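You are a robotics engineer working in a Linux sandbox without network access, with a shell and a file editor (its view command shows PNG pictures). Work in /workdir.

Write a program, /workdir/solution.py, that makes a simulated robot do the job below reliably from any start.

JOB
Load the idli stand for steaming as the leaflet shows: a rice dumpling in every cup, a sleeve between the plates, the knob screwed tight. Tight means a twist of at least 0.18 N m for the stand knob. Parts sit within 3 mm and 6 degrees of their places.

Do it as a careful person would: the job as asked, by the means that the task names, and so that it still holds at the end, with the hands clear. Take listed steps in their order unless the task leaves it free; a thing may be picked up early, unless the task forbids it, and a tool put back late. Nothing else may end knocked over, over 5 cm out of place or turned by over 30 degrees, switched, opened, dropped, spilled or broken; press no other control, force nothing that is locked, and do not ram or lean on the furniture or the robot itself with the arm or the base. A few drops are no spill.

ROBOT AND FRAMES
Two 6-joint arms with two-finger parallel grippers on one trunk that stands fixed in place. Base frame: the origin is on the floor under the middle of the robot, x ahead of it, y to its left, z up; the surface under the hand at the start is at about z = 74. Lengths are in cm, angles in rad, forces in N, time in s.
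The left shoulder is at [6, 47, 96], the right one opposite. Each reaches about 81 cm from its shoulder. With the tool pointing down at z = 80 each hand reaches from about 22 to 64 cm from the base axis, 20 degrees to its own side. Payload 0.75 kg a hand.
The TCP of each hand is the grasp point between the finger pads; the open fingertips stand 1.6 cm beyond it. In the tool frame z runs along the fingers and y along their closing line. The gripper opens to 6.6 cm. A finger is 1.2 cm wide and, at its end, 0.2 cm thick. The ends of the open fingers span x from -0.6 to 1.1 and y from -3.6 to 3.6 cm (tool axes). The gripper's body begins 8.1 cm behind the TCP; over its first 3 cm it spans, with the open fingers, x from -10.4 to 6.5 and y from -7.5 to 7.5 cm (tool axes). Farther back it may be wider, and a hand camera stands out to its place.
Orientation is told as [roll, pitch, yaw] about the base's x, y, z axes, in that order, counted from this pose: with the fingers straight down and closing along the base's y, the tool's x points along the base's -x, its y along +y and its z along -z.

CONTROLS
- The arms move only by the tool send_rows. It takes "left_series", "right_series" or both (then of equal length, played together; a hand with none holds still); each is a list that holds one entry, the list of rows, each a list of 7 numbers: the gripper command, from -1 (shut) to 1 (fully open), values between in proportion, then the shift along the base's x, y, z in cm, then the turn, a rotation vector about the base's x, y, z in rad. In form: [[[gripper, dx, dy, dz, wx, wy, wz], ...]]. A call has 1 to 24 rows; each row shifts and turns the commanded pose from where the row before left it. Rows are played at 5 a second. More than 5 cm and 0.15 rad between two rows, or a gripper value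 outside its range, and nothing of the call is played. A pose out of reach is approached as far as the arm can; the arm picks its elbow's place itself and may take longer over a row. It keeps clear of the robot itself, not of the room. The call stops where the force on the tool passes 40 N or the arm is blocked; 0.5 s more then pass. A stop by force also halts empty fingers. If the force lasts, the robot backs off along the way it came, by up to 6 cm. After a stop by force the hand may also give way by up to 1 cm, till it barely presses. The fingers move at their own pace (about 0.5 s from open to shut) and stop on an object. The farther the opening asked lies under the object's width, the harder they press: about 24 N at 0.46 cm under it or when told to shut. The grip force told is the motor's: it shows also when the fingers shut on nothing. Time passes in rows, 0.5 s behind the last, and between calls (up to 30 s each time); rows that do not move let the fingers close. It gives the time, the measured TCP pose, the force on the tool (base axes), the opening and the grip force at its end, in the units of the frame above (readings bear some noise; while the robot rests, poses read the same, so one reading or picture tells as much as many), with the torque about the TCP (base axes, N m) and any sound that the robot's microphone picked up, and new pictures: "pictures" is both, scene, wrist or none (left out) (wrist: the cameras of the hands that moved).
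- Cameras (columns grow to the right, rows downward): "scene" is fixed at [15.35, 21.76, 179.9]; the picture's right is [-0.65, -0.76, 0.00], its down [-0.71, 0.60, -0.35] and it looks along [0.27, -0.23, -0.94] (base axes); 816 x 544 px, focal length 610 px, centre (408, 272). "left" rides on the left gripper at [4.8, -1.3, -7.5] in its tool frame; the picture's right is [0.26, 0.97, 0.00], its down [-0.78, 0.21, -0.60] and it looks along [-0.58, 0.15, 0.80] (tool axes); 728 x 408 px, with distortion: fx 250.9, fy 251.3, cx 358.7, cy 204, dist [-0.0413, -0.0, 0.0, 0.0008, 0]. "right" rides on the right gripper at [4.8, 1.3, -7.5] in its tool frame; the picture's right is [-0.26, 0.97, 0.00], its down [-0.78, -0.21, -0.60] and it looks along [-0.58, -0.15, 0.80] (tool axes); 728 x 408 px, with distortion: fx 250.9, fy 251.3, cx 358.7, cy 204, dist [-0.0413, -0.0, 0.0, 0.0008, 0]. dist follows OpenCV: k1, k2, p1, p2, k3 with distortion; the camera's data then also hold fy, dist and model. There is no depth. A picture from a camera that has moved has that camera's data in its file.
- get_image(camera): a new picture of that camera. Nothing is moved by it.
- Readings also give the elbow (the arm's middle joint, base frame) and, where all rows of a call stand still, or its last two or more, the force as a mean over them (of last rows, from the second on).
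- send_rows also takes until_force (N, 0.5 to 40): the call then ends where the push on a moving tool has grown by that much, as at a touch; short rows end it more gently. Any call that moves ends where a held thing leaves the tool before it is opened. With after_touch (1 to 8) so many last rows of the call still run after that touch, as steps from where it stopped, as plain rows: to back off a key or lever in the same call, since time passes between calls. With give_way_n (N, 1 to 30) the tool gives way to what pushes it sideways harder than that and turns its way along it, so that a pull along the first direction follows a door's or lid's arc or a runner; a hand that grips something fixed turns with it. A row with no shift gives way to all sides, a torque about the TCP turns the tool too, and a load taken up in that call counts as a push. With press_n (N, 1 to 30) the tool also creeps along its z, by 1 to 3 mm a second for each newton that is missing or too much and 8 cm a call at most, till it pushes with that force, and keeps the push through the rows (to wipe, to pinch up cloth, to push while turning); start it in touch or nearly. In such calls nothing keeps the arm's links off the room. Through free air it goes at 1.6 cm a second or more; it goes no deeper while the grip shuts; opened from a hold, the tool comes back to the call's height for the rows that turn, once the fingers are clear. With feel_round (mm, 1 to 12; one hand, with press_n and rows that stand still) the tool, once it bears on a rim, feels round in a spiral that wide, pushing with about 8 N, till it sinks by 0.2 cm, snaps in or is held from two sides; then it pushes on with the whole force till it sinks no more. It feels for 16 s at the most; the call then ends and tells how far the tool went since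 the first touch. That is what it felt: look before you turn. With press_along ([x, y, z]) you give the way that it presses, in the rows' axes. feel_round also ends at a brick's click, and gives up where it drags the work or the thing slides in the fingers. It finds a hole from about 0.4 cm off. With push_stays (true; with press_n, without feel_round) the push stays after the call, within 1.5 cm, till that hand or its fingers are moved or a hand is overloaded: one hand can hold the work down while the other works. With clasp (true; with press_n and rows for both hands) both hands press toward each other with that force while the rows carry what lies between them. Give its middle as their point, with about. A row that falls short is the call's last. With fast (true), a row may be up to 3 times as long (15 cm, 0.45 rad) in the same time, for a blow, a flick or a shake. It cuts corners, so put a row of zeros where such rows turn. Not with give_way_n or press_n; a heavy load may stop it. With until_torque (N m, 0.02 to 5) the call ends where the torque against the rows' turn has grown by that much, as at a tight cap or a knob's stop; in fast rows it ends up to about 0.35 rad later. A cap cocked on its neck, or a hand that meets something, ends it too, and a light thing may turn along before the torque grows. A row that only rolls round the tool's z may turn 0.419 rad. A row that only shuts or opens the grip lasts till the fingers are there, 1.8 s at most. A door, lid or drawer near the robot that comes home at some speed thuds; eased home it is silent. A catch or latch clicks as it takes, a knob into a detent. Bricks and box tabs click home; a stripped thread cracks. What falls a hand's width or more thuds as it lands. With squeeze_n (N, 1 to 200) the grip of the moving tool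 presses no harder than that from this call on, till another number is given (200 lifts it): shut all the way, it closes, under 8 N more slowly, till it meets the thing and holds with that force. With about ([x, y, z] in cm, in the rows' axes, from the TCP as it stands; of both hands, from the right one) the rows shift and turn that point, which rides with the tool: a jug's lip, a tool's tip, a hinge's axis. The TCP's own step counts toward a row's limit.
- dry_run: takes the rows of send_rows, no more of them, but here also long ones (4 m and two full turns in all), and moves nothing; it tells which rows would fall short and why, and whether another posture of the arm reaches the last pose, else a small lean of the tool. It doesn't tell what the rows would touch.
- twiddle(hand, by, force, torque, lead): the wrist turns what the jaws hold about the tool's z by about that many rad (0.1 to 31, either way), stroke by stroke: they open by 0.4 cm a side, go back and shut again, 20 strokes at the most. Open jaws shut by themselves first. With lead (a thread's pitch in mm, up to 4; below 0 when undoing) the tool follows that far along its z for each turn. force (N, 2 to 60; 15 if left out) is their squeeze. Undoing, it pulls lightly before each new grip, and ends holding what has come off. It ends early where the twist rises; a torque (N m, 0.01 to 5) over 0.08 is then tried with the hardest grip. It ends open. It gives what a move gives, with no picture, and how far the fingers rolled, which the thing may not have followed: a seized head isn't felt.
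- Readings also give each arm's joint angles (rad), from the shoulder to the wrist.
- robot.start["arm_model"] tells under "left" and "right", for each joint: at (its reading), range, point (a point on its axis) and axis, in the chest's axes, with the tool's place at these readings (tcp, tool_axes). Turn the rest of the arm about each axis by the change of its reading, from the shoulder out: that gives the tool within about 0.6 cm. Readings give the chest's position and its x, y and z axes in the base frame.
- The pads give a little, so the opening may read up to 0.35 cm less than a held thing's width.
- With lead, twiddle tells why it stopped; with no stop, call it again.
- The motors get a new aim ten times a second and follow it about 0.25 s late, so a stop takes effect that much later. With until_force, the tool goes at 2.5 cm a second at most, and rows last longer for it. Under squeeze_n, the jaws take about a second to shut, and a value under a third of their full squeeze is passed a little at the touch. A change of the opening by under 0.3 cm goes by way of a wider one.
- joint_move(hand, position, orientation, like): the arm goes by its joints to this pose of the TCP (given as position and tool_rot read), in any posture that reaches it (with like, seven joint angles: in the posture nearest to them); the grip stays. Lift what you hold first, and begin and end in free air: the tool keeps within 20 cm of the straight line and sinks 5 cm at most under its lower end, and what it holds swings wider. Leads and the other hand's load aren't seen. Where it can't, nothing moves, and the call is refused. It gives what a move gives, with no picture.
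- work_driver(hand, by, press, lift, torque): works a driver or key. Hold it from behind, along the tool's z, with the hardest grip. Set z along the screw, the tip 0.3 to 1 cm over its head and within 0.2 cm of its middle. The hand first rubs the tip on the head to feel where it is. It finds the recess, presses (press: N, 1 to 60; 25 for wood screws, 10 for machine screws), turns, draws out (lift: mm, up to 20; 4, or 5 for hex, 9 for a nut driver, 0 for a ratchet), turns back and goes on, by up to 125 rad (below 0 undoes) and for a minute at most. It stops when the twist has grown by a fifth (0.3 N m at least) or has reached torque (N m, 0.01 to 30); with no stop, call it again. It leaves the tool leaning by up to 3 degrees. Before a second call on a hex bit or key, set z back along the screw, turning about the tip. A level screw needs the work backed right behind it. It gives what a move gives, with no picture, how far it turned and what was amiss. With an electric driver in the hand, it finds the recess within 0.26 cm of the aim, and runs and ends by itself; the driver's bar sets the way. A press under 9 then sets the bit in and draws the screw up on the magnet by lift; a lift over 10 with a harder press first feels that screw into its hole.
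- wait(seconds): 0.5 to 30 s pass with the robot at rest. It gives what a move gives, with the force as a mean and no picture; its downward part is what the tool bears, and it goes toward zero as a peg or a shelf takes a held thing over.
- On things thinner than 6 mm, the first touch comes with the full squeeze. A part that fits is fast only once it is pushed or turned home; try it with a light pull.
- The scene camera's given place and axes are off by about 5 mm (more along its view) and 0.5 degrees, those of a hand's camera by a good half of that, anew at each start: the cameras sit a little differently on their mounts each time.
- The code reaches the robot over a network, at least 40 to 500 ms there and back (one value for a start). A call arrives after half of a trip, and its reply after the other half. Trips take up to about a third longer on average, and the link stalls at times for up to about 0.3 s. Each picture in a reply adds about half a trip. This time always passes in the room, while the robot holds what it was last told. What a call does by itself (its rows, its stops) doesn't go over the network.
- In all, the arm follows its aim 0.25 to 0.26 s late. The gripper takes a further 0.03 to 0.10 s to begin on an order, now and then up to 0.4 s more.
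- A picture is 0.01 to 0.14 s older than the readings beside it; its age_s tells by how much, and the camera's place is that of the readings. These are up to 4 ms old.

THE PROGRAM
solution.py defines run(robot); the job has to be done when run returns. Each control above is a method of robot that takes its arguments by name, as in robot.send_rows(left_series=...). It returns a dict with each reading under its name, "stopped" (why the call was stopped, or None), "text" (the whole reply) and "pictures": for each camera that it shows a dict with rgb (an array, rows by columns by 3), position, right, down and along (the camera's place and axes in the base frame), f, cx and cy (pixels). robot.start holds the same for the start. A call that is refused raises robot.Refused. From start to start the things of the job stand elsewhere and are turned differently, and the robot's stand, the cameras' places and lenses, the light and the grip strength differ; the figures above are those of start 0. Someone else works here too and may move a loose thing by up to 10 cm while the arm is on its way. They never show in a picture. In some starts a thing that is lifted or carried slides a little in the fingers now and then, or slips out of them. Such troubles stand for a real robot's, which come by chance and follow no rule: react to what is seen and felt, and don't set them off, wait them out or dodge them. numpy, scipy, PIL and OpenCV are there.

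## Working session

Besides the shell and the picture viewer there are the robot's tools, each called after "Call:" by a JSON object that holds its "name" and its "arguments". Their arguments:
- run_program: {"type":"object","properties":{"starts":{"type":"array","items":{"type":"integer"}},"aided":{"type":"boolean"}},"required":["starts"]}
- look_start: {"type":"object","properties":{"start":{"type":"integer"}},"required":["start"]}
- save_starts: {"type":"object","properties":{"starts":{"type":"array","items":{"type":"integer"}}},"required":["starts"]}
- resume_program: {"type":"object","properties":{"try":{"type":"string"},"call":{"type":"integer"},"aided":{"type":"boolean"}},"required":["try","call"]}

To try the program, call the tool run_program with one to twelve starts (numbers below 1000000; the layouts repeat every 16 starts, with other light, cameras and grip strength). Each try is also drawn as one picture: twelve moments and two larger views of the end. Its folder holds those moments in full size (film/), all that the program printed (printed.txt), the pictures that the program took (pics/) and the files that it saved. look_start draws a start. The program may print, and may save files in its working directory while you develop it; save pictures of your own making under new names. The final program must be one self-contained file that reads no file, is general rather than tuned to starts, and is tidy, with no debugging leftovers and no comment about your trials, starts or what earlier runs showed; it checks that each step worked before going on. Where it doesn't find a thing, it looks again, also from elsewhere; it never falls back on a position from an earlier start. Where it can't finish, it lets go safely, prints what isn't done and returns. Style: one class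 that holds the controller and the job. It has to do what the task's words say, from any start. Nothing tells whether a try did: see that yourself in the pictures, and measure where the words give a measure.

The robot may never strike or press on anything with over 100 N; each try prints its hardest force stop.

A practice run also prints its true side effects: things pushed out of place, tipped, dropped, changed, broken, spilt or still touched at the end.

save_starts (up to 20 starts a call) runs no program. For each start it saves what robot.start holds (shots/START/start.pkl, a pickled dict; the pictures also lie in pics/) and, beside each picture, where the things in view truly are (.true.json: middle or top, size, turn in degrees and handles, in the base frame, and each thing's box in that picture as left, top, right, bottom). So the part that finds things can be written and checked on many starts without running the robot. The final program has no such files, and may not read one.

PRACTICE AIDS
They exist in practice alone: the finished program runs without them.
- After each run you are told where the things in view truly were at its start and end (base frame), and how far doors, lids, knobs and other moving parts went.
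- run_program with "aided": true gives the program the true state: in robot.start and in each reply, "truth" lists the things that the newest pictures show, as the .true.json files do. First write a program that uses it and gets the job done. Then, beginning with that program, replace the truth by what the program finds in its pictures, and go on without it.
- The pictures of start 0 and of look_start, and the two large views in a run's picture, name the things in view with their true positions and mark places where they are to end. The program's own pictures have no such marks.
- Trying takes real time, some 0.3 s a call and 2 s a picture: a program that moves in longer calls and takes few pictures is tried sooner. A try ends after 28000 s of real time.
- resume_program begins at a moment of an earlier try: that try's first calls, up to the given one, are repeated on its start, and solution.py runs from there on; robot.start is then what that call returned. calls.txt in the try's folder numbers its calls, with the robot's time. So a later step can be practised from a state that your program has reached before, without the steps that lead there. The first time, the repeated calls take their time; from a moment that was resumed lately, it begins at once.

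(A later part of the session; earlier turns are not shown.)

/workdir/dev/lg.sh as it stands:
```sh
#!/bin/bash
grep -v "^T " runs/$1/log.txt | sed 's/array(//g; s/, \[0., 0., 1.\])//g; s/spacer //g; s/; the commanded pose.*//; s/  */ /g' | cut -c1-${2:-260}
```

```bash
cd /workdir; dev/lg.sh 044_start1012 220 | awk '/#24[0-9] /{f=1} f{print; n++} n>70{exit}'
```

```text
 #242 dumpling [30.81 2.99 84.74] ('d', [-0.01, 0.01, -0.05], 'q 0.92 seen 0.68', [0.4, -0.1, 31.4])
 #242 plate [28.69 -1.12 80.8 ] ('d', [0.06, -0.05, -0.43], 'q 0.77 seen 0.43', [-0.6, -0.3, 63.7])
 #242 plate [28.69 -1.12 80.8 ] ('d', [0.06, -0.05, -0.42], 'q 0.77 seen 0.43', [-0.6, -0.3, 63.7])
 #246 dumpling [30.75 2.87 80.62] ('d', [-0.08, 0.1, 0.07], 'q 0.92 seen 1.00', [-0.0, -0.0, 0.0])
== #246 t=576 add_dumpling
 #249 dumpling [ 50.6 -15.91 74.83] None
Trouble: the dumpling is not where it was.
== #249 t=582 recover
 #258 plate [28.76 -1.16 80.8 ] ('d', [-0.03, 0.09, -0.32], 'q 0.71 seen 0.84', [-0.3, -0.1, 64.1])
 #258 plate [28.76 -1.16 80.8 ] ('d', [-0.02, 0.09, -0.33], 'q 0.72 seen 0.84', [-0.2, -0.1, 64.1])
 #258 dumpling [30.7 2.98 80.72] ('d', [-0.04, 0.05, 0.07], 'q 0.85 seen 1.00', [0.0, -0.0, 0.0])
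 #258 dumpling [32.78 -3.03 80.72] None
 #258 dumpling [24.69 0.89 80.72] None
 #258 dumpling [26.77 -5.12 80.72] None
== #258 t=601 add_dumpling
 #261 dumpling [ 60.14 -18.32 75.07] ('d', [-0.32, 0.12, -0.09], 'q 0.95 seen 1.00', [-0.0, -0.0, 0.0])
 #263 dumpling [ 60.14 -18.32 75.07] ('d', [-0.25, -0.08, -0.05], 'q 0.94 seen 1.00', [-0.0, 0.0, -0.0])
 pose #263 2 [ 60.14 -18.32 76.65] None [(60.0, -18.4, 76.6, 155.0, 0)]
 #266 dumpling [ 60.14 -18.32 74.85] ('d', [-0.27, 0.07, 0.17], 'q 0.97 seen 1.00', [-0.0, -0.0, 0.0])
 #266 dumpling [ 59.86 -18.25 75.02] None
 #266 sleeve [ 59.86 -18.25 75.02] None
 #266 knob [ 59.86 -18.25 75.02] None
 took t=629.3 dumpling [ 59.86 -18.25 75.02] yaw 28 tilt 18 w 3.57 [(59.9, -18.4, 79.1, 155.0, 0), (54.3, -19.2, 74.4, -89.0, 0)]
 set aside #278 dumpling [ 29.2 -20.9 74. ] [(29.3, -20.9, 75.7, 85.0, 0)]
== #278 t=645 add_dumpling
 #281 dumpling [ 50.37 -22.32 74.87] ('d', [-0.19, -0.04, 0.18], 'q 0.98 seen 1.00', [-0.0, -0.0, -0.0])
 #281 dumpling [ 50.18 -22.36 75.05] None
 #281 sleeve [ 50.18 -22.36 75.05] None
 #281 knob [ 50.18 -22.36 75.05] None
 took t=660.0 dumpling [ 50.18 -22.36 75.05] yaw 29 tilt 12 w 3.64 [(43.7, -22.3, 76.6, -169.0, 0), (44.2, -28.7, 76.6, -119.0, 0), (50.2, -22.6, 79.4, -149.0, 1), (54.3, -19.2, 74.4, -89.0, 0)]
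 #286 send_rows stopped in row 10 (right hand): the held thing left the tool
 SLIP 663.0 [20.78, 25.34, 101.39] [45.32, -17.2, 87.23]
Trouble: the right arm was stopped.
== #286 t=663 recover
 #296 plate [28.74 -1.07 80.8 ] ('d', [-0.01, 0.02, -0.34], 'q 0.70 seen 0.86', [-0.3, -0.2, 64.1])
 #296 plate [28.74 -1.07 80.8 ] ('d', [-0.01, 0.02, -0.34], 'q 0.70 seen 0.86', [-0.3, -0.2, 64.1])
 #296 dumpling [30.68 3. 80.71] ('d', [0.03, 0.07, 0.03], 'q 0.83 seen 1.00', [-0.0, -0.0, 0.0])
 #296 dumpling [32.77 -3.02 80.71] None
 #296 dumpling [24.67 0.91 80.71] None
 #296 dumpling [26.76 -5.1 80.71] None
== #296 t=682 add_dumpling
 #299 dumpling [50.17 -9.49 74.91] ('d', [-0.26, -0.1, 0.03], 'q 0.98 seen 1.00', [-0.0, 0.0, -0.0])
 #299 dumpling [49.91 -9.59 74.94] None
 #299 sleeve [49.91 -9.59 74.94] None
 #299 knob [49.91 -9.59 74.94] None
 took t=698.3 dumpling [49.91 -9.59 74.94] yaw 40 tilt 12 w 3.57 [(43.5, -9.5, 76.6, 91.0, 0), (43.9, -15.9, 76.6, 141.0, 0), (49.8, -9.7, 79.2, 112.0, 1)]
 #305 dumpling [32.65 -3.18 84.51] ('d', [0.01, -0.06, -0.1], 'q 0.82 seen 0.70', [0.0, 0.4, 68.1])
 #305 plate [28.72 -1.05 80.8 ] ('d', [0.1, -0.13, -0.38], 'q 0.85 seen 0.37', [-0.2, -0.1, 63.7])
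 #305 plate [28.72 -1.05 80.8 ] ('d', [0.1, -0.13, -0.37], 'q 0.85 seen 0.37', [-0.2, -0.1, 63.6])
 #311 dumpling [32.85 -3.18 80.68] ('d', [-0.05, 0.08, 0.03], 'q 0.96 seen 1.00', [-0.0, 0.0, 0.0])
== #311 t=713 add_dumpling
 #315 dumpling [ 49.05 -20.7 75.06] ('d', [-0.26, 0.23, 0.15], 'q 0.96 seen 1.00', [-0.0, -0.0, 0.0])
 #317 dumpling [ 49.05 -20.7 75.06] ('d', [-0.34, 0.06, 0.09], 'q 0.88 seen 0.97', [-0.0, -0.0, 0.0])
 #319 dumpling [ 49.05 -20.7 75.06] ('d', [-0.2, -0.15, 0.04], 'q 0.89 seen 1.00', [0.0, -0.0, 0.0])
 #321 dumpling [ 49.05 -20.7 75.06] ('d', [-0.16, -0.04, 0.07], 'q 0.96 seen 0.90', [0.0, 0.0, 0.0])
 pose #321 4 [ 49.05 -20.7 76.64] ([ 49.52, -21.9 , 76.04]), [-0.45, 0.78, 0.44]), np.False_) [(48.9, -20.8, 76.7, -146.0, 64)]
 #324 dumpling [ 49.52 -21.9 76.04] ('d', [0.11, -0.12, -0.0], 'q 0.96 seen 1.00', [-66.3, 38.7, 104.8])
 took t=755.1 dumpling [ 49.62 -22.02 76.04] yaw 120 tilt 24 w 3.57 [(43.9, -15.9, 76.6, 141.0, 0), (43.7, -22.3, 76.6, -169.0, 0), (44.2, -28.7, 76.6, -119.0, 0), (48.9, -20.8, 79.6, -146.0, 65)]
 set aside #338 dumpling [ 29.2 -32.9 74. ] [(29.0, -33.4, 75.8, -24.0, 48)]
== #338 t=780 add_dumpling
 #341 dumpling [ 44.21 -28.46 74.91] ('d', [-0.06, -0.03, 0.11], 'q 0.96 seen 1.00', [-0.0, -0.0, 0.0])
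 #341 dumpling [ 44.14 -28.49 75.02] None
 #341 sleeve [ 44.14 -28.49 75.02] None
 #341 knob [ 44.14 -28.49 75.02] None
 took t=796.3 dumpling [ 44.14 -28.49 75.02] yaw -34 tilt 12 w 3.62 [(43.7, -22.3, 76.6, -169.0, 0), (44.3, -28.5, 79.6, -119.0, 1)]
 #348 dumpling [24.78 0.8 84.74] ('d', [-0.03, 0.01, -0.03], 'q 0.86 seen 0.68', [0.1, -0.0, 52.3])
 #348 plate [28.82 -1.18 80.8 ] ('d', [-0.11, 0.01, -0.46], 'q 0.78 seen 0.46', [-0.1, 0.4, 64.0])
 #348 plate [28.82 -1.18 80.8 ] ('d', [0.04, 0.07, -0.55], 'q 0.69 seen 0.46', [-0.0, 0.6, 64.4])
 #352 dumpling [24.67 0.81 80.59] ('d', [0.01, 0.03, 0.04], 'q 0.86 seen 1.00', [-0.0, -0.0, 0.0])
== #352 t=811 add_dumpling
 #355 dumpling [ 44.05 -15.67 74.88] ('d', [-0.18, -0.16, 0.08], 'q 0.99 seen 1.00', [-0.0, 0.0, -0.0])
```

```bash
cd /workdir; cat src/[a-z]_*.py > solution.py; python3 -c "import solution"; md5sum solution.py; wc -l solution.py; grep -nE "open\(|pickle|truth|print\(" solution.py; cp solution.py dev/final_v15.py
```

```text
5da0a48d38952f68073ba747f6d4cb9a  solution.py
1946 solution.py
1916:            print(f"Trouble: {trouble}.")
1942:        print(f"Not done: {'; '.join(undone)}." if undone else "Done: the stand is loaded and its knob is tight.")
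```

Call:
{"name": "run_program", "arguments": {"starts": [2024,2025,2026,2027,2028,2029,2030,2031,2032,2033,2034,2035], "aided": false}}

```text
start 2024: the program ran to its end; ended at 1157 s after 728 calls; force stops 0; side effects: none; picture: runs/045_start2024/film.png
truly, at the start (base frame, cm): idli stand middle [55.6, 3.2, 82.2], turned -103.0 degrees; idli plate middle [48.5, 42.5, 76.5], turned 90.0 degrees; rice dumpling middle [44.0, -12.7, 76.6], turned 86.0 degrees; rice dumpling middle [43.8, -19.1, 76.6], turned 136.0 degrees; rice dumpling middle [43.0, -25.4, 76.6], turned -174.0 degrees; rice dumpling middle [41.8, -31.3, 76.6], turned 30.0 degrees; spacer sleeve middle [64.9, -15.6, 75.8], turned 86.0 degrees; idli plate middle [48.5, 25.5, 76.5], turned 107.0 degrees; rice dumpling middle [50.4, -13.4, 76.6], turned 106.0 degrees; rice dumpling middle [50.2, -19.8, 76.6], turned 156.0 degrees; rice dumpling middle [49.5, -26.2, 76.6], turned -154.0 degrees; rice dumpling middle [49.3, -32.6, 76.6], turned -104.0 degrees; spacer sleeve middle [64.4, -22.6, 75.8], turned 86.0 degrees; idli plate middle [62.7, 34.0, 76.5], turned 124.0 degrees; rice dumpling middle [56.9, -14.2, 76.6], turned 126.0 degrees; rice dumpling middle [56.7, -20.6, 76.6], turned 176.0 degrees
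truly, at the end (base frame, cm): idli stand middle [31.9, -3.3, 82.2], turned -118.0 degrees; idli plate middle [31.8, -3.3, 77.4], turned 53.0 degrees; rice dumpling middle [36.4, -2.5, 87.7], turned 54.0 degrees; rice dumpling middle [31.4, 1.2, 87.7], turned 167.0 degrees; rice dumpling middle [32.6, -7.6, 87.7], turned 155.0 degrees; rice dumpling middle [27.4, -3.8, 87.6], turned 127.0 degrees; spacer sleeve middle [31.9, -3.3, 84.9], turned 168.0 degrees; idli plate middle [31.9, -3.2, 82.4], turned 97.0 degrees; rice dumpling middle [34.7, 0.3, 82.7], turned 112.0 degrees; rice dumpling middle [28.5, -0.5, 82.7], turned 123.0 degrees; rice dumpling middle [35.5, -5.9, 82.7], turned -96.0 degrees; rice dumpling middle [29.0, -6.9, 82.7], turned -69.0 degrees; spacer sleeve middle [31.9, -3.2, 79.9], turned -168.0 degrees; idli plate middle [31.9, -3.2, 87.4], turned 53.0 degrees; rice dumpling middle [31.2, 1.1, 77.7], turned 59.0 degrees; rice dumpling middle [36.4, -2.7, 77.7], turned -72.0 degrees
Done: the stand is loaded and its knob is tight.

start 2025: the program ran to its end; ended at 1085 s after 685 calls; force stops 0; side effects: none; picture: runs/045_start2025/film.png
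truly, at the start (base frame, cm): idli stand middle [53.2, 7.1, 82.2], turned -76.0 degrees; idli plate middle [48.5, 42.5, 76.5], turned 90.0 degrees; rice dumpling middle [44.2, -9.1, 76.6], turned 88.0 degrees; rice dumpling middle [44.2, -15.5, 76.6], turned 138.0 degrees; rice dumpling middle [43.7, -21.9, 76.6], turned -172.0 degrees; rice dumpling middle [43.7, -28.3, 76.6], turned -122.0 degrees; spacer sleeve middle [65.2, -11.4, 75.8], turned 88.0 degrees; idli plate middle [48.5, 25.5, 76.5], turned 107.0 degrees; rice dumpling middle [50.7, -9.7, 76.6], turned 108.0 degrees; rice dumpling middle [50.7, -16.1, 76.6], turned 158.0 degrees; rice dumpling middle [50.2, -22.5, 76.6], turned -152.0 degrees; rice dumpling middle [50.2, -28.9, 76.6], turned -102.0 degrees; spacer sleeve middle [64.9, -18.4, 75.8], turned 88.0 degrees; idli plate middle [62.7, 34.0, 76.5], turned 124.0 degrees; rice dumpling middle [57.2, -10.2, 76.6], turned 128.0 degrees; rice dumpling middle [57.2, -16.6, 76.6], turned 178.0 degrees
truly, at the end (base frame, cm): idli stand middle [30.4, -2.5, 82.2], turned -86.0 degrees; idli plate middle [30.4, -2.5, 77.4], turned 64.0 degrees; rice dumpling middle [34.6, -1.1, 87.7], turned 47.0 degrees; rice dumpling middle [28.9, 1.6, 87.7], turned -176.0 degrees; rice dumpling middle [31.9, -6.7, 87.7], turned 163.0 degrees; rice dumpling middle [26.2, -4.1, 87.7], turned -168.0 degrees; idli plate middle [30.5, -2.5, 82.4], turned 109.0 degrees; rice dumpling middle [28.5, -6.6, 82.7], turned -119.0 degrees; idli plate middle [30.4, -2.6, 87.4], turned 64.0 degrees; rice dumpling middle [32.0, -6.7, 77.7], turned -114.0 degrees; rice dumpling middle [26.2, -4.1, 77.7], turned -126.0 degrees; stand knob middle [30.4, -2.5, 90.6], turned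 -147.0 degrees; dumpling board middle [54.4, -19.4, 74.4], turned -92.0 degrees; plate board middle [55.5, 34.0, 74.4], turned -90.0 degrees
Done: the stand is loaded and its knob is tight.

start 2026: the program ran to its end; ended at 1057 s after 667 calls; force stops 0; side effects: none; picture: runs/045_start2026/film.png
truly, at the start (base frame, cm): idli stand middle [54.5, 9.9, 82.2], turned -79.0 degrees; idli plate middle [48.5, 47.5, 76.5], turned 90.0 degrees; rice dumpling middle [43.3, -6.0, 76.6], turned 89.0 degrees; rice dumpling middle [43.5, -12.4, 76.6], turned 139.0 degrees; rice dumpling middle [43.2, -18.8, 76.6], turned -171.0 degrees; rice dumpling middle [43.4, -25.2, 76.6], turned -121.0 degrees; spacer sleeve middle [64.4, -7.7, 75.8], turned 89.0 degrees; idli plate middle [48.5, 30.5, 76.5], turned 107.0 degrees; rice dumpling middle [49.8, -6.4, 76.6], turned 109.0 degrees; rice dumpling middle [50.0, -12.8, 76.6], turned 159.0 degrees; rice dumpling middle [49.7, -19.2, 76.6], turned -151.0 degrees; rice dumpling middle [49.9, -25.6, 76.6], turned -101.0 degrees; spacer sleeve middle [62.9, -16.1, 75.8], turned 174.0 degrees; idli plate middle [62.7, 39.0, 76.5], turned 124.0 degrees; rice dumpling middle [56.3, -6.8, 76.6], turned 129.0 degrees; rice dumpling middle [56.5, -13.2, 76.6], turned 179.0 degrees
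truly, at the end (base frame, cm): idli stand middle [31.1, -2.1, 82.2], turned -95.0 degrees; idli plate middle [31.1, -2.2, 77.4], turned 61.0 degrees; rice dumpling middle [32.4, -6.5, 87.7], turned 49.0 degrees; rice dumpling middle [35.4, -0.9, 87.7], turned 114.0 degrees; rice dumpling middle [26.8, -3.4, 87.7], turned -153.0 degrees; rice dumpling middle [29.9, 1.9, 87.7], turned -137.0 degrees; idli plate middle [31.1, -2.1, 82.4], turned 106.0 degrees; rice dumpling middle [34.9, -4.2, 82.7], turned 172.0 degrees; rice dumpling middle [28.9, -6.0, 82.7], turned -122.0 degrees; idli plate middle [31.1, -2.2, 87.4], turned 62.0 degrees; rice dumpling middle [32.2, -6.5, 77.7], turned -138.0 degrees; rice dumpling middle [26.7, -3.4, 77.7], turned 175.0 degrees; stand knob middle [31.1, -2.1, 90.6], turned -86.0 degrees; dumpling board middle [53.8, -16.0, 74.4], turned -91.0 degrees
Done: the stand is loaded and its knob is tight.

start 2027: the program ran to its end; ended at 1502 s after 711 calls; force stops 0; side effects: none; picture: runs/045_start2027/film.png
truly, at the start (base frame, cm): idli stand middle [61.3, 5.3, 82.2], turned -99.0 degrees; idli plate middle [48.5, 42.5, 76.5], turned 90.0 degrees; rice dumpling middle [42.7, -10.8, 76.6], turned 93.0 degrees; rice dumpling middle [43.4, -17.2, 76.6], turned 143.0 degrees; rice dumpling middle [43.5, -23.6, 76.6], turned -167.0 degrees; rice dumpling middle [44.2, -30.0, 76.6], turned -117.0 degrees; spacer sleeve middle [63.9, -10.9, 75.8], turned 93.0 degrees; idli plate middle [48.5, 25.5, 76.5], turned 107.0 degrees; rice dumpling middle [49.2, -10.7, 76.6], turned 113.0 degrees; rice dumpling middle [49.9, -17.1, 76.6], turned 163.0 degrees; rice dumpling middle [50.0, -23.5, 76.6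], turned -147.0 degrees; rice dumpling middle [50.7, -29.9, 76.6], turned -97.0 degrees; spacer sleeve middle [64.3, -17.9, 75.8], turned 93.0 degrees; idli plate middle [62.7, 34.0, 76.5], turned 124.0 degrees; rice dumpling middle [55.8, -10.6, 76.6], turned 133.0 degrees; rice dumpling middle [56.4, -17.0, 76.6], turned -177.0 degrees
truly, at the end (base frame, cm): idli stand middle [31.3, -3.3, 82.2], turned 170.0 degrees; idli plate middle [31.3, -3.3, 77.4], turned 55.0 degrees; rice dumpling middle [32.0, -7.7, 87.7], turned 65.0 degrees; rice dumpling middle [26.7, -4.0, 87.7], turned 154.0 degrees; rice dumpling middle [35.6, -2.7, 87.7], turned 134.0 degrees; rice dumpling middle [30.6, 1.2, 87.7], turned -148.0 degrees; idli plate middle [31.3, -3.3, 82.4], turned 98.0 degrees; rice dumpling middle [28.5, -6.8, 82.7], turned 128.0 degrees; rice dumpling middle [34.8, -6.1, 82.7], turned -128.0 degrees; idli plate middle [31.3, -3.3, 87.4], turned 54.0 degrees; rice dumpling middle [32.1, -7.7, 77.7], turned 149.0 degrees; rice dumpling middle [27.0, -4.3, 77.7], turned 122.0 degrees; stand knob middle [31.3, -3.3, 90.6], turned -86.0 degrees; dumpling board middle [53.9, -20.1, 74.4], turned -87.0 degrees; plate board middle [55.5, 34.0, 74.4], turned -90.0 degrees
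Trouble: the right arm was stopped.
Done: the stand is loaded and its knob is tight.

start 2028: the program ran to its end; ended at 1135 s after 671 calls; force stops 0; side effects: none; picture: runs/045_start2028/film.png
truly, at the start (base frame, cm): idli stand middle [53.8, 3.8, 82.2], turned 87.0 degrees; idli plate middle [48.5, 42.5, 76.5], turned 90.0 degrees; rice dumpling middle [44.4, -9.9, 76.6], turned 89.0 degrees; rice dumpling middle [44.6, -16.3, 76.6], turned 139.0 degrees; rice dumpling middle [44.2, -22.6, 76.6], turned -171.0 degrees; rice dumpling middle [44.4, -29.1, 76.6], turned -121.0 degrees; spacer sleeve middle [65.4, -11.6, 75.8], turned 89.0 degrees; idli plate middle [48.5, 25.5, 76.5], turned 107.0 degrees; rice dumpling middle [50.9, -10.2, 76.6], turned 109.0 degrees; rice dumpling middle [51.1, -16.7, 76.6], turned 159.0 degrees; rice dumpling middle [50.7, -23.0, 76.6], turned -151.0 degrees; rice dumpling middle [50.9, -29.5, 76.6], turned -101.0 degrees; spacer sleeve middle [65.3, -18.6, 75.8], turned 89.0 degrees; idli plate middle [62.7, 34.0, 76.5], turned 124.0 degrees; rice dumpling middle [57.3, -10.6, 76.6], turned 129.0 degrees; rice dumpling middle [57.6, -17.1, 76.6], turned 179.0 degrees
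truly, at the end (base frame, cm): idli stand middle [31.2, -2.4, 82.2], turned 74.0 degrees; idli plate middle [31.2, -2.5, 77.4], turned 61.0 degrees; rice dumpling middle [32.3, -6.8, 87.7], turned 67.0 degrees; rice dumpling middle [35.4, -1.3, 87.7], turned 148.0 degrees; rice dumpling middle [26.9, -3.7, 87.7], turned -149.0 degrees; rice dumpling middle [30.0, 1.9, 87.7], turned -12.0 degrees; idli plate middle [31.2, -2.5, 82.4], turned 106.0 degrees; rice dumpling middle [27.3, -0.3, 82.7], turned 85.0 degrees; rice dumpling middle [29.0, -6.4, 82.7], turned -119.0 degrees; rice dumpling middle [35.1, -4.7, 82.7], turned -7.0 degrees; idli plate middle [31.2, -2.4, 87.4], turned 60.0 degrees; rice dumpling middle [27.0, -3.7, 77.7], turned 69.0 degrees; rice dumpling middle [32.5, -6.9, 77.7], turned -100.0 degrees; stand knob middle [31.2, -2.4, 90.6], turned 69.0 degrees; dumpling board middle [54.8, -19.9, 74.4], turned -91.0 degrees; plate board middle [55.5, 34.0, 74.4], turned -90.0 degrees
Done: the stand is loaded and its knob is tight.

start 2029: the program ran to its end; ended at 1226 s after 758 calls; force stops 0; side effects: none; picture: runs/045_start2029/film.png
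truly, at the start (base frame, cm): idli stand middle [55.8, 5.5, 82.2], turned -87.0 degrees; idli plate middle [47.9, 40.7, 76.5], turned 92.0 degrees; rice dumpling middle [44.5, -12.1, 76.6], turned 89.0 degrees; rice dumpling middle [44.6, -18.5, 76.6], turned 139.0 degrees; rice dumpling middle [44.2, -24.9, 76.6], turned -171.0 degrees; rice dumpling middle [44.3, -31.3, 76.6], turned -121.0 degrees; spacer sleeve middle [67.1, -12.4, 75.8], turned 157.0 degrees; idli plate middle [48.6, 23.7, 76.5], turned 109.0 degrees; rice dumpling middle [51.0, -12.5, 76.6], turned 109.0 degrees; rice dumpling middle [51.1, -18.9, 76.6], turned 159.0 degrees; rice dumpling middle [50.6, -25.3, 76.6], turned -151.0 degrees; rice dumpling middle [50.8, -31.7, 76.6], turned -101.0 degrees; spacer sleeve middle [65.2, -19.5, 75.8], turned -81.0 degrees; idli plate middle [62.4, 32.8, 76.5], turned 126.0 degrees; rice dumpling middle [57.4, -13.0, 76.6], turned 129.0 degrees; rice dumpling middle [57.6, -19.4, 76.6], turned 179.0 degrees
truly, at the end (base frame, cm): idli stand middle [31.5, -4.2, 82.2], turned -86.0 degrees; idli plate middle [31.5, -4.2, 77.4], turned 54.0 degrees; rice dumpling middle [30.8, 0.3, 87.7], turned 91.0 degrees; rice dumpling middle [35.9, -3.5, 87.7], turned 142.0 degrees; rice dumpling middle [32.1, -8.8, 87.7], turned -69.0 degrees; rice dumpling middle [27.0, -4.9, 87.7], turned -27.0 degrees; idli plate middle [31.5, -4.2, 82.4], turned 98.0 degrees; rice dumpling middle [35.0, -6.9, 82.7], turned 178.0 degrees; rice dumpling middle [28.7, -7.8, 82.7], turned -125.0 degrees; idli plate middle [31.5, -4.2, 87.4], turned 53.0 degrees; rice dumpling middle [27.1, -5.0, 77.7], turned 171.0 degrees; rice dumpling middle [32.1, -8.7, 77.7], turned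 -50.0 degrees; stand knob middle [31.5, -4.2, 90.6], turned 95.0 degrees; dumpling board middle [54.8, -22.2, 74.4], turned -91.0 degrees; plate board middle [55.2, 32.5, 74.4], turned -88.0 degrees
Trouble: the stand slipped out of the fingers.
Trouble: the stand slipped out of the fingers.
Done: the stand is loaded and its knob is tight.

start 2030: the program ran to its end; ended at 1507 s after 740 calls; force stops 0; side effects: none; picture: runs/045_start2030/film.png
truly, at the start (base frame, cm): idli stand middle [54.0, 12.0, 82.2], turned 19.0 degrees; idli plate middle [48.5, 52.5, 76.5], turned 90.0 degrees; rice dumpling middle [44.0, -3.7, 76.6], turned 90.0 degrees; rice dumpling middle [44.3, -10.1, 76.6], turned 140.0 degrees; rice dumpling middle [44.0, -16.5, 76.6], turned -170.0 degrees; rice dumpling middle [44.4, -22.9, 76.6], turned -120.0 degrees; spacer sleeve middle [65.1, -5.0, 75.8], turned 90.0 degrees; idli plate middle [48.5, 35.5, 76.5], turned 107.0 degrees; rice dumpling middle [50.5, -4.0, 76.6], turned 110.0 degrees; rice dumpling middle [50.8, -10.4, 76.6], turned 160.0 degrees; rice dumpling middle [50.5, -16.8, 76.6], turned -150.0 degrees; rice dumpling middle [50.9, -23.2, 76.6], turned -100.0 degrees; spacer sleeve middle [65.1, -12.0, 75.8], turned 90.0 degrees; idli plate middle [62.7, 44.0, 76.5], turned 124.0 degrees; rice dumpling middle [57.0, -4.2, 76.6], turned 130.0 degrees; rice dumpling middle [57.3, -10.6, 76.6], turned -180.0 degrees
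truly, at the end (base frame, cm): idli stand middle [31.0, -3.0, 82.2], turned 0.0 degrees; idli plate middle [31.1, -3.0, 77.4], turned 61.0 degrees; rice dumpling middle [29.6, 1.4, 87.7], turned 56.0 degrees; rice dumpling middle [35.2, -1.6, 87.7], turned 104.0 degrees; rice dumpling middle [32.2, -7.2, 87.7], turned 169.0 degrees; rice dumpling middle [28.7, -6.8, 82.7], turned -156.0 degrees; idli plate middle [31.0, -3.0, 82.4], turned 106.0 degrees; rice dumpling middle [26.7, -4.2, 87.7], turned 143.0 degrees; rice dumpling middle [34.8, -5.2, 82.7], turned -128.0 degrees; idli plate middle [31.0, -2.9, 87.4], turned 61.0 degrees; rice dumpling middle [26.8, -4.4, 77.7], turned 168.0 degrees; rice dumpling middle [32.4, -7.2, 77.7], turned -108.0 degrees; stand knob middle [31.0, -3.0, 90.6], turned -93.0 degrees; dumpling board middle [54.6, -13.5, 74.4], turned -90.0 degrees
Trouble: the right arm was stopped.
Done: the stand is loaded and its knob is tight.

start 2031: the program ran to its end; ended at 1319 s after 676 calls; force stops 0; side effects: none; picture: runs/045_start2031/film.png
truly, at the start (base frame, cm): idli stand middle [55.5, 6.8, 82.2], turned -84.0 degrees; idli plate middle [48.5, 42.5, 76.5], turned 90.0 degrees; rice dumpling middle [43.8, -11.6, 76.6], turned 93.0 degrees; rice dumpling middle [44.5, -18.0, 76.6], turned 143.0 degrees; rice dumpling middle [44.6, -24.4, 76.6], turned -167.0 degrees; rice dumpling middle [45.3, -30.8, 76.6], turned -117.0 degrees; spacer sleeve middle [65.0, -11.8, 75.8], turned 93.0 degrees; idli plate middle [48.5, 25.5, 76.5], turned 107.0 degrees; rice dumpling middle [50.3, -11.6, 76.6], turned 113.0 degrees; rice dumpling middle [51.0, -17.9, 76.6], turned 163.0 degrees; rice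 dumpling middle [51.1, -24.3, 76.6], turned -147.0 degrees; rice dumpling middle [51.8, -30.7, 76.6], turned -97.0 degrees; spacer sleeve middle [65.4, -18.8, 75.8], turned 93.0 degrees; idli plate middle [62.7, 34.0, 76.5], turned 124.0 degrees; rice dumpling middle [57.7, -9.8, 76.6], turned -36.0 degrees; rice dumpling middle [57.5, -17.8, 76.6], turned -177.0 degrees
truly, at the end (base frame, cm): idli stand middle [31.2, -2.8, 82.2], turned -98.0 degrees; idli plate middle [31.2, -2.8, 77.4], turned 60.0 degrees; rice dumpling middle [32.2, -7.1, 87.7], turned 72.0 degrees; rice dumpling middle [26.7, -3.9, 87.6], turned 161.0 degrees; rice dumpling middle [35.5, -1.8, 87.7], turned 155.0 degrees; rice dumpling middle [30.0, 1.6, 87.7], turned -124.0 degrees; idli plate middle [31.1, -2.8, 82.4], turned 104.0 degrees; rice dumpling middle [28.9, -6.6, 82.7], turned 136.0 degrees; rice dumpling middle [34.9, -5.0, 82.7], turned -123.0 degrees; idli plate middle [31.2, -2.8, 87.4], turned 60.0 degrees; rice dumpling middle [26.8, -3.8, 77.7], turned 0.0 degrees; rice dumpling middle [32.2, -7.2, 77.7], turned -150.0 degrees; stand knob middle [31.2, -2.8, 90.6], turned 94.0 degrees; dumpling board middle [54.9, -20.9, 74.4], turned -86.0 degrees; plate board middle [55.5, 34.0, 74.4], turned -90.0 degrees
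Done: the stand is loaded and its knob is tight.

start 2032: the program ran to its end; ended at 1089 s after 655 calls; force stops 0; side effects: none; picture: runs/045_start2032/film.png
truly, at the start (base frame, cm): idli stand middle [52.9, 3.6, 82.2], turned 20.0 degrees; idli plate middle [48.5, 42.5, 76.5], turned 90.0 degrees; rice dumpling middle [42.7, -15.4, 76.6], turned 96.0 degrees; rice dumpling middle [43.6, -21.7, 76.6], turned 146.0 degrees; rice dumpling middle [44.0, -28.1, 76.6], turned -164.0 degrees; rice dumpling middle [44.9, -34.5, 76.6], turned -114.0 degrees; spacer sleeve middle [63.8, -14.6, 75.8], turned 96.0 degrees; idli plate middle [48.5, 25.5, 76.5], turned 107.0 degrees; rice dumpling middle [49.1, -15.0, 76.6], turned 116.0 degrees; rice dumpling middle [50.1, -21.4, 76.6], turned 166.0 degrees; rice dumpling middle [50.5, -27.8, 76.6], turned -144.0 degrees; rice dumpling middle [51.4, -34.1, 76.6], turned -94.0 degrees; spacer sleeve middle [64.0, -20.4, 75.8], turned 64.0 degrees; idli plate middle [62.7, 34.0, 76.5], turned 124.0 degrees; rice dumpling middle [55.6, -14.7, 76.6], turned 136.0 degrees; rice dumpling middle [56.6, -21.0, 76.6], turned -174.0 degrees
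truly, at the end (base frame, cm): idli stand middle [31.4, -3.0, 82.2], turned 11.0 degrees; idli plate middle [31.4, -3.0, 77.4], turned 61.0 degrees; rice dumpling middle [27.0, -4.1, 87.7], turned 109.0 degrees; rice dumpling middle [32.6, -7.3, 87.7], turned 117.0 degrees; rice dumpling middle [30.1, 1.3, 87.7], turned 168.0 degrees; rice dumpling middle [35.6, -1.8, 87.7], turned -161.0 degrees; idli plate middle [31.3, -3.0, 82.4], turned 106.0 degrees; rice dumpling middle [29.1, -6.8, 82.7], turned 138.0 degrees; rice dumpling middle [35.3, -5.2, 82.7], turned -120.0 degrees; idli plate middle [31.3, -3.0, 87.4], turned 61.0 degrees; rice dumpling middle [32.6, -7.4, 77.7], turned 160.0 degrees; rice dumpling middle [27.0, -4.3, 77.7], turned 134.0 degrees; stand knob middle [31.4, -3.0, 90.6], turned 119.0 degrees; dumpling board middle [54.2, -24.2, 74.4], turned -84.0 degrees; plate board middle [55.5, 34.0, 74.4], turned -90.0 degrees
Trouble: the dumpling was not gripped well.
Trouble: a dumpling is not seen in its place.
Done: the stand is loaded and its knob is tight.

start 2033: the program ran to its end; ended at 1473 s after 717 calls; force stops 0; side effects: none; picture: runs/045_start2033/film.png
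truly, at the start (base frame, cm): idli stand middle [54.2, 16.5, 82.2], turned -86.0 degrees; idli plate middle [48.5, 52.5, 76.5], turned 90.0 degrees; rice dumpling middle [44.0, -0.5, 76.6], turned 88.0 degrees; rice dumpling middle [44.0, -6.9, 76.6], turned 138.0 degrees; rice dumpling middle [43.4, -13.2, 76.6], turned -172.0 degrees; rice dumpling middle [43.4, -19.6, 76.6], turned -122.0 degrees; spacer sleeve middle [63.1, -3.9, 75.8], turned -91.0 degrees; idli plate middle [48.5, 35.5, 76.5], turned 107.0 degrees; rice dumpling middle [50.4, -1.0, 76.6], turned 108.0 degrees; rice dumpling middle [50.5, -7.4, 76.6], turned 158.0 degrees; rice dumpling middle [49.9, -13.8, 76.6], turned -152.0 degrees; rice dumpling middle [51.3, -21.8, 76.6], turned 31.0 degrees; spacer sleeve middle [64.7, -9.7, 75.8], turned 88.0 degrees; idli plate middle [62.7, 44.0, 76.5], turned 124.0 degrees; rice dumpling middle [56.9, -1.6, 76.6], turned 128.0 degrees; rice dumpling middle [57.0, -8.0, 76.6], turned 178.0 degrees
truly, at the end (base frame, cm): idli stand middle [30.9, -2.9, 82.2], turned -111.0 degrees; idli plate middle [30.9, -3.0, 77.4], turned 58.0 degrees; rice dumpling middle [35.4, -2.0, 87.7], turned -10.0 degrees; rice dumpling middle [30.0, 1.4, 87.7], turned 110.0 degrees; rice dumpling middle [31.9, -7.5, 87.6], turned -166.0 degrees; rice dumpling middle [26.6, -4.0, 87.7], turned -152.0 degrees; idli plate middle [31.0, -2.9, 82.4], turned 103.0 degrees; rice dumpling middle [34.9, -5.2, 82.7], turned 165.0 degrees; rice dumpling middle [28.6, -6.6, 82.7], turned -133.0 degrees; idli plate middle [30.9, -3.0, 87.4], turned 58.0 degrees; rice dumpling middle [31.9, -7.4, 77.7], turned -130.0 degrees; rice dumpling middle [26.5, -4.0, 77.7], turned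 166.0 degrees; stand knob middle [30.9, -2.9, 90.6], turned -99.0 degrees; dumpling board middle [54.1, -10.8, 74.4], turned -92.0 degrees
Done: the stand is loaded and its knob is tight.

start 2034: the program ran to its end; ended at 1450 s after 703 calls; force stops 0; side effects: none; picture: runs/045_start2034/film.png
truly, at the start (base frame, cm): idli stand middle [54.6, 6.6, 82.2], turned -108.0 degrees; idli plate middle [48.5, 42.5, 76.5], turned 90.0 degrees; rice dumpling middle [43.4, -9.5, 76.6], turned 86.0 degrees; rice dumpling middle [43.3, -16.0, 76.6], turned 136.0 degrees; rice dumpling middle [42.6, -22.3, 76.6], turned -174.0 degrees; rice dumpling middle [42.5, -28.7, 76.6], turned -124.0 degrees; spacer sleeve middle [64.4, -12.3, 75.8], turned 86.0 degrees; idli plate middle [48.5, 25.5, 76.5], turned 107.0 degrees; rice dumpling middle [49.9, -10.3, 76.6], turned 106.0 degrees; rice dumpling middle [49.8, -16.7, 76.6], turned 156.0 degrees; rice dumpling middle [49.1, -23.0, 76.6], turned -154.0 degrees; rice dumpling middle [49.0, -29.4, 76.6], turned -104.0 degrees; spacer sleeve middle [63.9, -17.8, 75.8], turned 12.0 degrees; idli plate middle [62.7, 34.0, 76.5], turned 124.0 degrees; rice dumpling middle [56.4, -11.0, 76.6], turned 126.0 degrees; rice dumpling middle [56.3, -17.4, 76.6], turned 176.0 degrees
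truly, at the end (base frame, cm): idli stand middle [31.2, -2.2, 82.2], turned -120.0 degrees; idli plate middle [31.1, -2.2, 77.4], turned 60.0 degrees; rice dumpling middle [30.1, 2.3, 87.7], turned 70.0 degrees; rice dumpling middle [35.6, -1.0, 87.7], turned 147.0 degrees; rice dumpling middle [26.8, -3.3, 87.7], turned -94.0 degrees; rice dumpling middle [32.3, -6.5, 87.7], turned -8.0 degrees; idli plate middle [31.1, -2.2, 82.4], turned 105.0 degrees; rice dumpling middle [35.1, -4.4, 82.7], turned -132.0 degrees; rice dumpling middle [28.9, -6.1, 82.7], turned -66.0 degrees; idli plate middle [31.1, -2.2, 87.4], turned 60.0 degrees; rice dumpling middle [32.4, -6.5, 77.7], turned -118.0 degrees; rice dumpling middle [26.7, -3.3, 77.7], turned -129.0 degrees; stand knob middle [31.2, -2.2, 90.6], turned 98.0 degrees; dumpling board middle [53.4, -20.1, 74.4], turned -94.0 degrees; plate board middle [55.5, 34.0, 74.4], turned -90.0 degrees
Trouble: the left arm was stopped.
Trouble: the right arm was stopped.
Done: the stand is loaded and its knob is tight.

start 2035: the program ran to its end; ended at 1470 s after 752 calls; force stops 0; side effects: none; picture: runs/045_start2035/film.png
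truly, at the start (base frame, cm): idli stand middle [54.5, 15.3, 82.2], turned -64.0 degrees; idli plate middle [48.5, 52.5, 76.5], turned 90.0 degrees; rice dumpling middle [44.5, -3.4, 76.6], turned 91.0 degrees; rice dumpling middle [44.9, -9.8, 76.6], turned 141.0 degrees; rice dumpling middle [44.7, -16.2, 76.6], turned -169.0 degrees; rice dumpling middle [45.1, -22.6, 76.6], turned -119.0 degrees; spacer sleeve middle [65.6, -4.4, 75.8], turned 91.0 degrees; idli plate middle [48.5, 35.5, 76.5], turned 107.0 degrees; rice dumpling middle [51.0, -3.5, 76.6], turned 111.0 degrees; rice dumpling middle [51.4, -9.9, 76.6], turned 161.0 degrees; rice dumpling middle [51.2, -16.3, 76.6], turned -149.0 degrees; rice dumpling middle [51.6, -22.7, 76.6], turned -99.0 degrees; spacer sleeve middle [65.7, -11.4, 75.8], turned 91.0 degrees; idli plate middle [62.7, 44.0, 76.5], turned 124.0 degrees; rice dumpling middle [57.5, -3.7, 76.6], turned 131.0 degrees; rice dumpling middle [57.9, -10.1, 76.6], turned -179.0 degrees
truly, at the end (base frame, cm): idli stand middle [31.0, -2.3, 82.2], turned -81.0 degrees; idli plate middle [31.0, -2.4, 77.4], turned 58.0 degrees; rice dumpling middle [35.4, -1.3, 87.7], turned 18.0 degrees; rice dumpling middle [28.7, -6.3, 82.7], turned 156.0 degrees; rice dumpling middle [26.7, -3.4, 87.7], turned -155.0 degrees; rice dumpling middle [32.0, -6.7, 87.7], turned -86.0 degrees; idli plate middle [31.0, -2.4, 82.4], turned 104.0 degrees; rice dumpling middle [34.9, -4.7, 82.7], turned 172.0 degrees; rice dumpling middle [26.7, -3.4, 77.7], turned -155.0 degrees; idli plate middle [31.0, -2.4, 87.4], turned 58.0 degrees; rice dumpling middle [32.1, -6.7, 77.7], turned -154.0 degrees; rice dumpling middle [29.9, 2.0, 87.6], turned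 142.0 degrees; rice dumpling middle [30.0, 2.1, 77.7], turned -132.0 degrees; stand knob middle [31.0, -2.3, 90.6], turned -18.0 degrees; dumpling board middle [55.2, -13.1, 74.4], turned -89.0 degrees
Trouble: the dumpling is not where it was.
Done: the stand is loaded and its knob is tight.
```

```bash
cd /workdir; cat dev/meas.py; head -2 dev/m043.txt; cat > dev/m045.txt <<'E'
2024|31.8 -3.3 53 31.9 -3.2 97 31.9 -3.2 53|36.4 -2.5 87.7 31.4 1.2 87.7 32.6 -7.6 87.7 27.4 -3.8 87.6 34.7 0.3 82.7 28.5 -0.5 82.7 35.5 -5.9 82.7 29.0 -6.9 82.7 31.2 1.1 77.7 36.4 -2.7 77.7
2025|30.4 -2.5 64 30.5 -2.5 109 30.4 -2.6 64|34.6 -1.1 87.7 28.9 1.6 87.7 31.9 -6.7 87.7 26.2 -4.1 87.7 28.5 -6.6 82.7 32.0 -6.7 77.7 26.2 -4.1 77.7
2026|31.1 -2.2 61 31.1 -2.1 106 31.1 -2.2 62|32.4 -6.5 87.7 35.4 -0.9 87.7 26.8 -3.4 87.7 29.9 1.9 87.7 34.9 -4.2 82.7 28.9 -6.0 82.7 32.2 -6.5 77.7 26.7 -3.4 77.7
2027|31.3 -3.3 55 31.3 -3.3 98 31.3 -3.3 54|32.0 -7.7 87.7 26.7 -4.0 87.7 35.6 -2.7 87.7 30.6 1.2 87.7 28.5 -6.8 82.7 34.8 -6.1 82.7 32.1 -7.7 77.7 27.0 -4.3 77.7
2028|31.2 -2.5 61 31.2 -2.5 106 31.2 -2.4 60|32.3 -6.8 87.7 35.4 -1.3 87.7 26.9 -3.7 87.7 30.0 1.9 87.7 27.3 -0.3 82.7 29.0 -6.4 82.7 35.1 -4.7 82.7 27.0 -3.7 77.7 32.5 -6.9 77.7
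2029|31.5 -4.2 54 31.5 -4.2 98 31.5 -4.2 53|30.8 0.3 87.7 35.9 -3.5 87.7 32.1 -8.8 87.7 27.0 -4.9 87.7 35.0 -6.9 82.7 28.7 -7.8 82.7 27.1 -5.0 77.7 32.1 -8.7 77.7
2030|31.1 -3.0 61 31.0 -3.0 106 31.0 -2.9 61|29.6 1.4 87.7 35.2 -1.6 87.7 32.2 -7.2 87.7 28.7 -6.8 82.7 26.7 -4.2 87.7 34.8 -5.2 82.7 26.8 -4.4 77.7 32.4 -7.2 77.7
2031|31.2 -2.8 60 31.1 -2.8 104 31.2 -2.8 60|32.2 -7.1 87.7 26.7 -3.9 87.6 35.5 -1.8 87.7 30.0 1.6 87.7 28.9 -6.6 82.7 34.9 -5.0 82.7 26.8 -3.8 77.7 32.2 -7.2 77.7
2032|31.4 -3.0 61 31.3 -3.0 106 31.3 -3.0 61|27.0 -4.1 87.7 32.6 -7.3 87.7 30.1 1.3 87.7 35.6 -1.8 87.7 29.1 -6.8 82.7 35.3 -5.2 82.7 32.6 -7.4 77.7 27.0 -4.3 77.7
2033|30.9 -3.0 58 31.0 -2.9 103 30.9 -3.0 58|35.4 -2.0 87.7 30.0 1.4 87.7 31.9 -7.5 87.6 26.6 -4.0 87.7 34.9 -5.2 82.7 28.6 -6.6 82.7 31.9 -7.4 77.7 26.5 -4.0 77.7
2034|31.1 -2.2 60 31.1 -2.2 105 31.1 -2.2 60|30.1 2.3 87.7 35.6 -1.0 87.7 26.8 -3.3 87.7 32.3 -6.5 87.7 35.1 -4.4 82.7 28.9 -6.1 82.7 32.4 -6.5 77.7 26.7 -3.3 77.7
2035|31.0 -2.4 58 31.0 -2.4 104 31.0 -2.4 58|35.4 -1.3 87.7 28.7 -6.3 82.7 26.7 -3.4 87.7 32.0 -6.7 87.7 34.9 -4.7 82.7 26.7 -3.4 77.7 32.1 -6.7 77.7 29.9 2.0 87.6 30.0 2.1 77.7
E
python3 dev/meas.py dev/m045.txt; md5sum solution.py runs/045_start2024/solution.py; ls runs/045_start2024/film; for s in 2027 2030 2034; do echo == $s; grep -n -i "stopped\|left the tool" runs/045_start$s/calls.txt | head; done; head -3 runs/045_start2027/calls.txt
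```

```text
# usage: meas.py FILE ; lines: start | px py yaw (x3, from the bottom) | dumplings x y z ...
import sys,math,numpy as np
for l in open(sys.argv[1]):
    if not l.strip(): continue
    n,P,Dm=l.split('|'); P=np.array(P.split(),float).reshape(-1,3); Dm=np.array(Dm.split(),float).reshape(-1,3)
    out=[]
    for d in Dm:
        p=P[int(round((d[2]-77.7)/5))]
        out.append(min(math.hypot(d[0]-p[0]-4.5*math.cos(a),d[1]-p[1]-4.5*math.sin(a)) for a in np.radians(p[2]-45+90*np.arange(4))))
    st=[(P[1,2]-P[0,2])%90-45,(P[2,2]-P[0,2]+45)%90-45]
    print(n,'worst %.2f'%max(out),np.round(out,2),'stagger err',st)
2013|31.5 -2.6 58 31.4 -2.5 103 31.5 -2.5 58|36.0 -1.5 87.7 30.5 1.9 87.7 32.4 -6.8 87.7 27.1 -3.5 87.7 28.9 -6.4 82.7 35.3 -4.9 82.7 32.5 -7.0 77.7 27.2 -3.5 77.7
2014|30.8 -2.2 59 30.8 -2.1 104 30.8 -2.1 59|26.4 -3.2 87.7 35.2 -0.9 87.7 31.9 -6.5 87.7 29.6 2.2 87.7 34.6 -4.4 82.7 28.4 -6.0 82.7 26.3 -3.3 77.7 31.8 -6.6 77.7
2024 worst 0.20 [0.09 0.14 0.09 0.05 0.05 0.16 0.09 0.2  0.06 0.15] stagger err [np.float64(-1.0), np.float64(0.0)]
2025 worst 0.16 [0.07 0.07 0.16 0.07 0.06 0.15 0.15] stagger err [np.float64(0.0), np.float64(0.0)]
2026 worst 0.23 [0.02 0.02 0.12 0.23 0.16 0.04 0.14 0.08] stagger err [np.float64(0.0), np.float64(1.0)]
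2027 worst 0.26 [0.04 0.16 0.18 0.06 0.13 0.13 0.04 0.26] stagger err [np.float64(-2.0), np.float64(-1.0)]
2028 worst 0.16 [0.08 0.16 0.14 0.06 0.04 0.04 0.04 0.13 0.1 ] stagger err [np.float64(0.0), np.float64(-1.0)]
2029 worst 0.15 [0.09 0.09 0.15 0.09 0.09 0.09 0.11 0.12] stagger err [np.float64(-1.0), np.float64(-1.0)]
2030 worst 0.18 [0.16 0.14 0.05 0.18 0.06 0.14 0.16 0.14] stagger err [np.float64(0.0), np.float64(0.0)]
2031 worst 0.17 [0.17 0.17 0.17 0.06 0.13 0.13 0.17 0.17] stagger err [np.float64(-1.0), np.float64(0.0)]
2032 worst 0.14 [0.14 0.06 0.05 0.05 0.14 0.07 0.08 0.1 ] stagger err [np.float64(0.0), np.float64(0.0)]
2033 worst 0.12 [0.12 0.11 0.12 0.09 0.12 0.12 0.02 0.02] stagger err [np.float64(0.0), np.float64(0.0)]
2034 worst 0.23 [0.23 0.16 0.08 0.06 0.11 0.05 0.14 0.08] stagger err [np.float64(0.0), np.float64(0.0)]
2035 worst 0.12 [0.09 0.05 0.09 0.09 0.05 0.09 0.12 0.09 0.12] stagger err [np.float64(1.0), np.float64(0.0)]
5da0a48d38952f68073ba747f6d4cb9a  solution.py
5da0a48d38952f68073ba747f6d4cb9a  runs/045_start2024/solution.py
00_0s.png
01_40s.png
02_90s.png
03_133s.png
04_196s.png
05_274s.png
06_412s.png
07_573s.png
08_716s.png
09_843s.png
10_1038s.png
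11_1157s.png
== 2027
== 2030
== 2034
1 2.3 s joint_move
2 4.0 s joint_move
3 4.6 s get_image
```

View /workdir/runs/045_start2024/film.png

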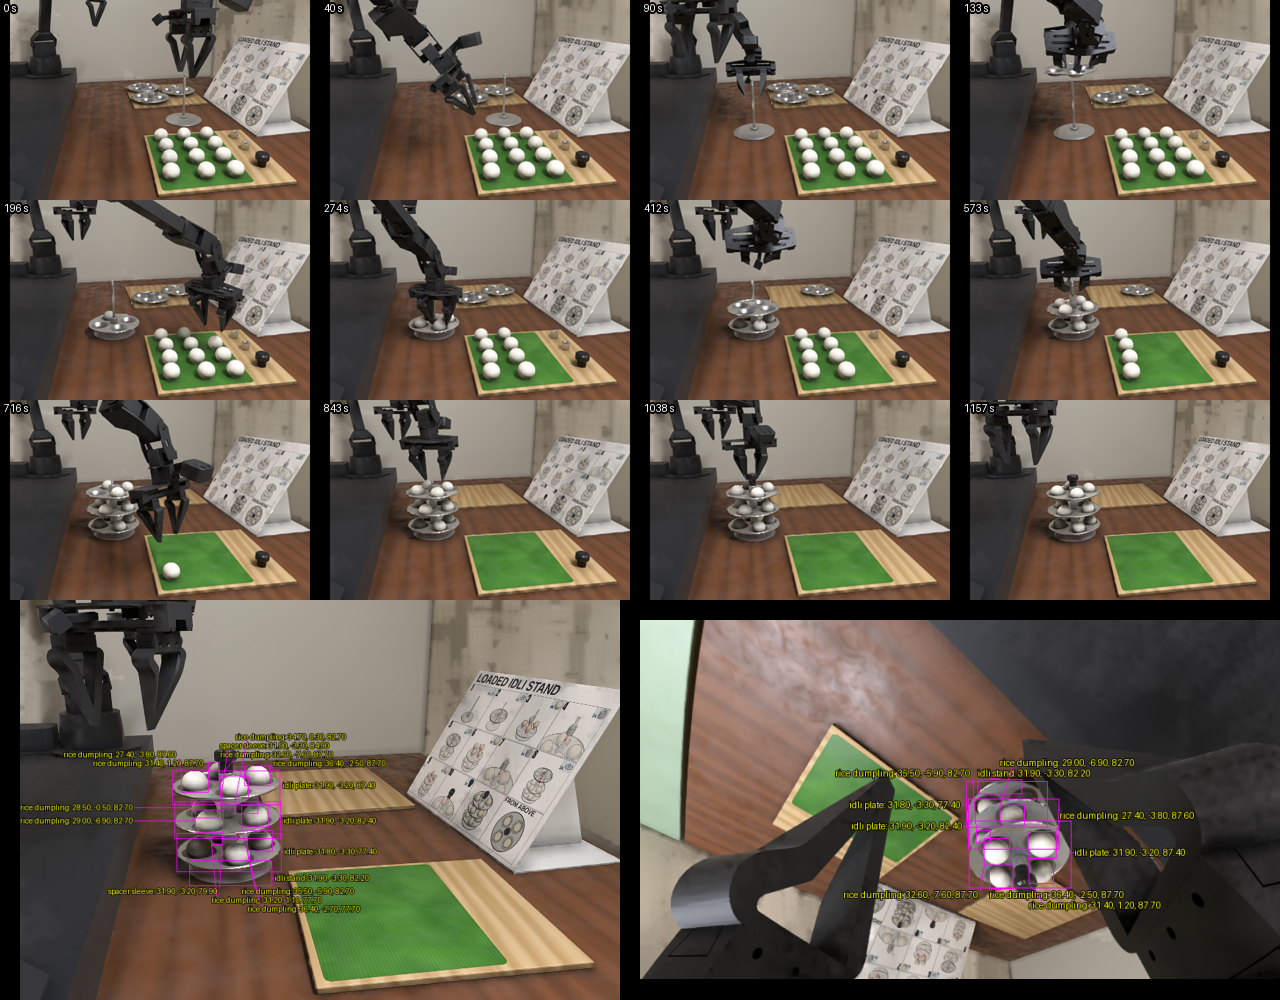

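```bash
cd /workdir; python3 - <<'E'
import cv2,glob,numpy as np
ims=[]
for s in range(2024,2036):
    im=cv2.imread(sorted(glob.glob(f'runs/045_start{s}/film/11_*'))[0]); im=cv2.resize(im,(480,320),interpolation=cv2.INTER_AREA)
    cv2.putText(im,str(s),(5,20),0,.7,(0,255,255),2); ims.append(im)
cv2.imwrite('dev/ends045.png',np.vstack([np.hstack(ims[i:i+4]) for i in (0,4,8)]))
E
for s in 2027 2030 2034; do echo == $s; grep -n " wait" runs/045_start$s/calls.txt | head -8 | tr '\n' ';'; echo; done; cat dev/pp.py; ls runs/045_start2027/pics | head -4
```

```text
== 2027
497:497 1116.7 s wait;499:499 1119.4 s wait;707:707 1491.9 s wait;709:709 1494.6 s wait;
== 2030
298:298 647.7 s wait;300:300 650.2 s wait;736:736 1497.5 s wait;738:738 1500.0 s wait;
== 2034
228:228 510.9 s wait;232:232 516.9 s wait;295:295 654.3 s wait;297:297 657.0 s wait;699:699 1440.2 s wait;701:701 1442.8 s wait;
import sys,cv2,glob,numpy as np
run=sys.argv[1]; k=float(sys.argv[3]) if len(sys.argv)>3 else .7; ims=[]
for n in sys.argv[2].split(','):
    f=glob.glob(f'/workdir/runs/{run}/pics/{int(n):03d}_*.png')[0]; im=cv2.resize(cv2.imread(f),(int(728*k),int(408*k)),interpolation=cv2.INTER_AREA); im=(255*(im/255.)**.8).astype(np.uint8); cv2.putText(im,n,(4,18),0,.6,(0,255,255),2); ims.append(im)
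c=max(1,1600//ims[0].shape[1])
while len(ims)%c: ims.append(0*ims[0])
cv2.imwrite('/workdir/dev/a.png',np.vstack([np.hstack(ims[i:i+c]) for i in range(0,len(ims),c)]))
000_left.json
000_left.png
000_right.json
000_right.png
```

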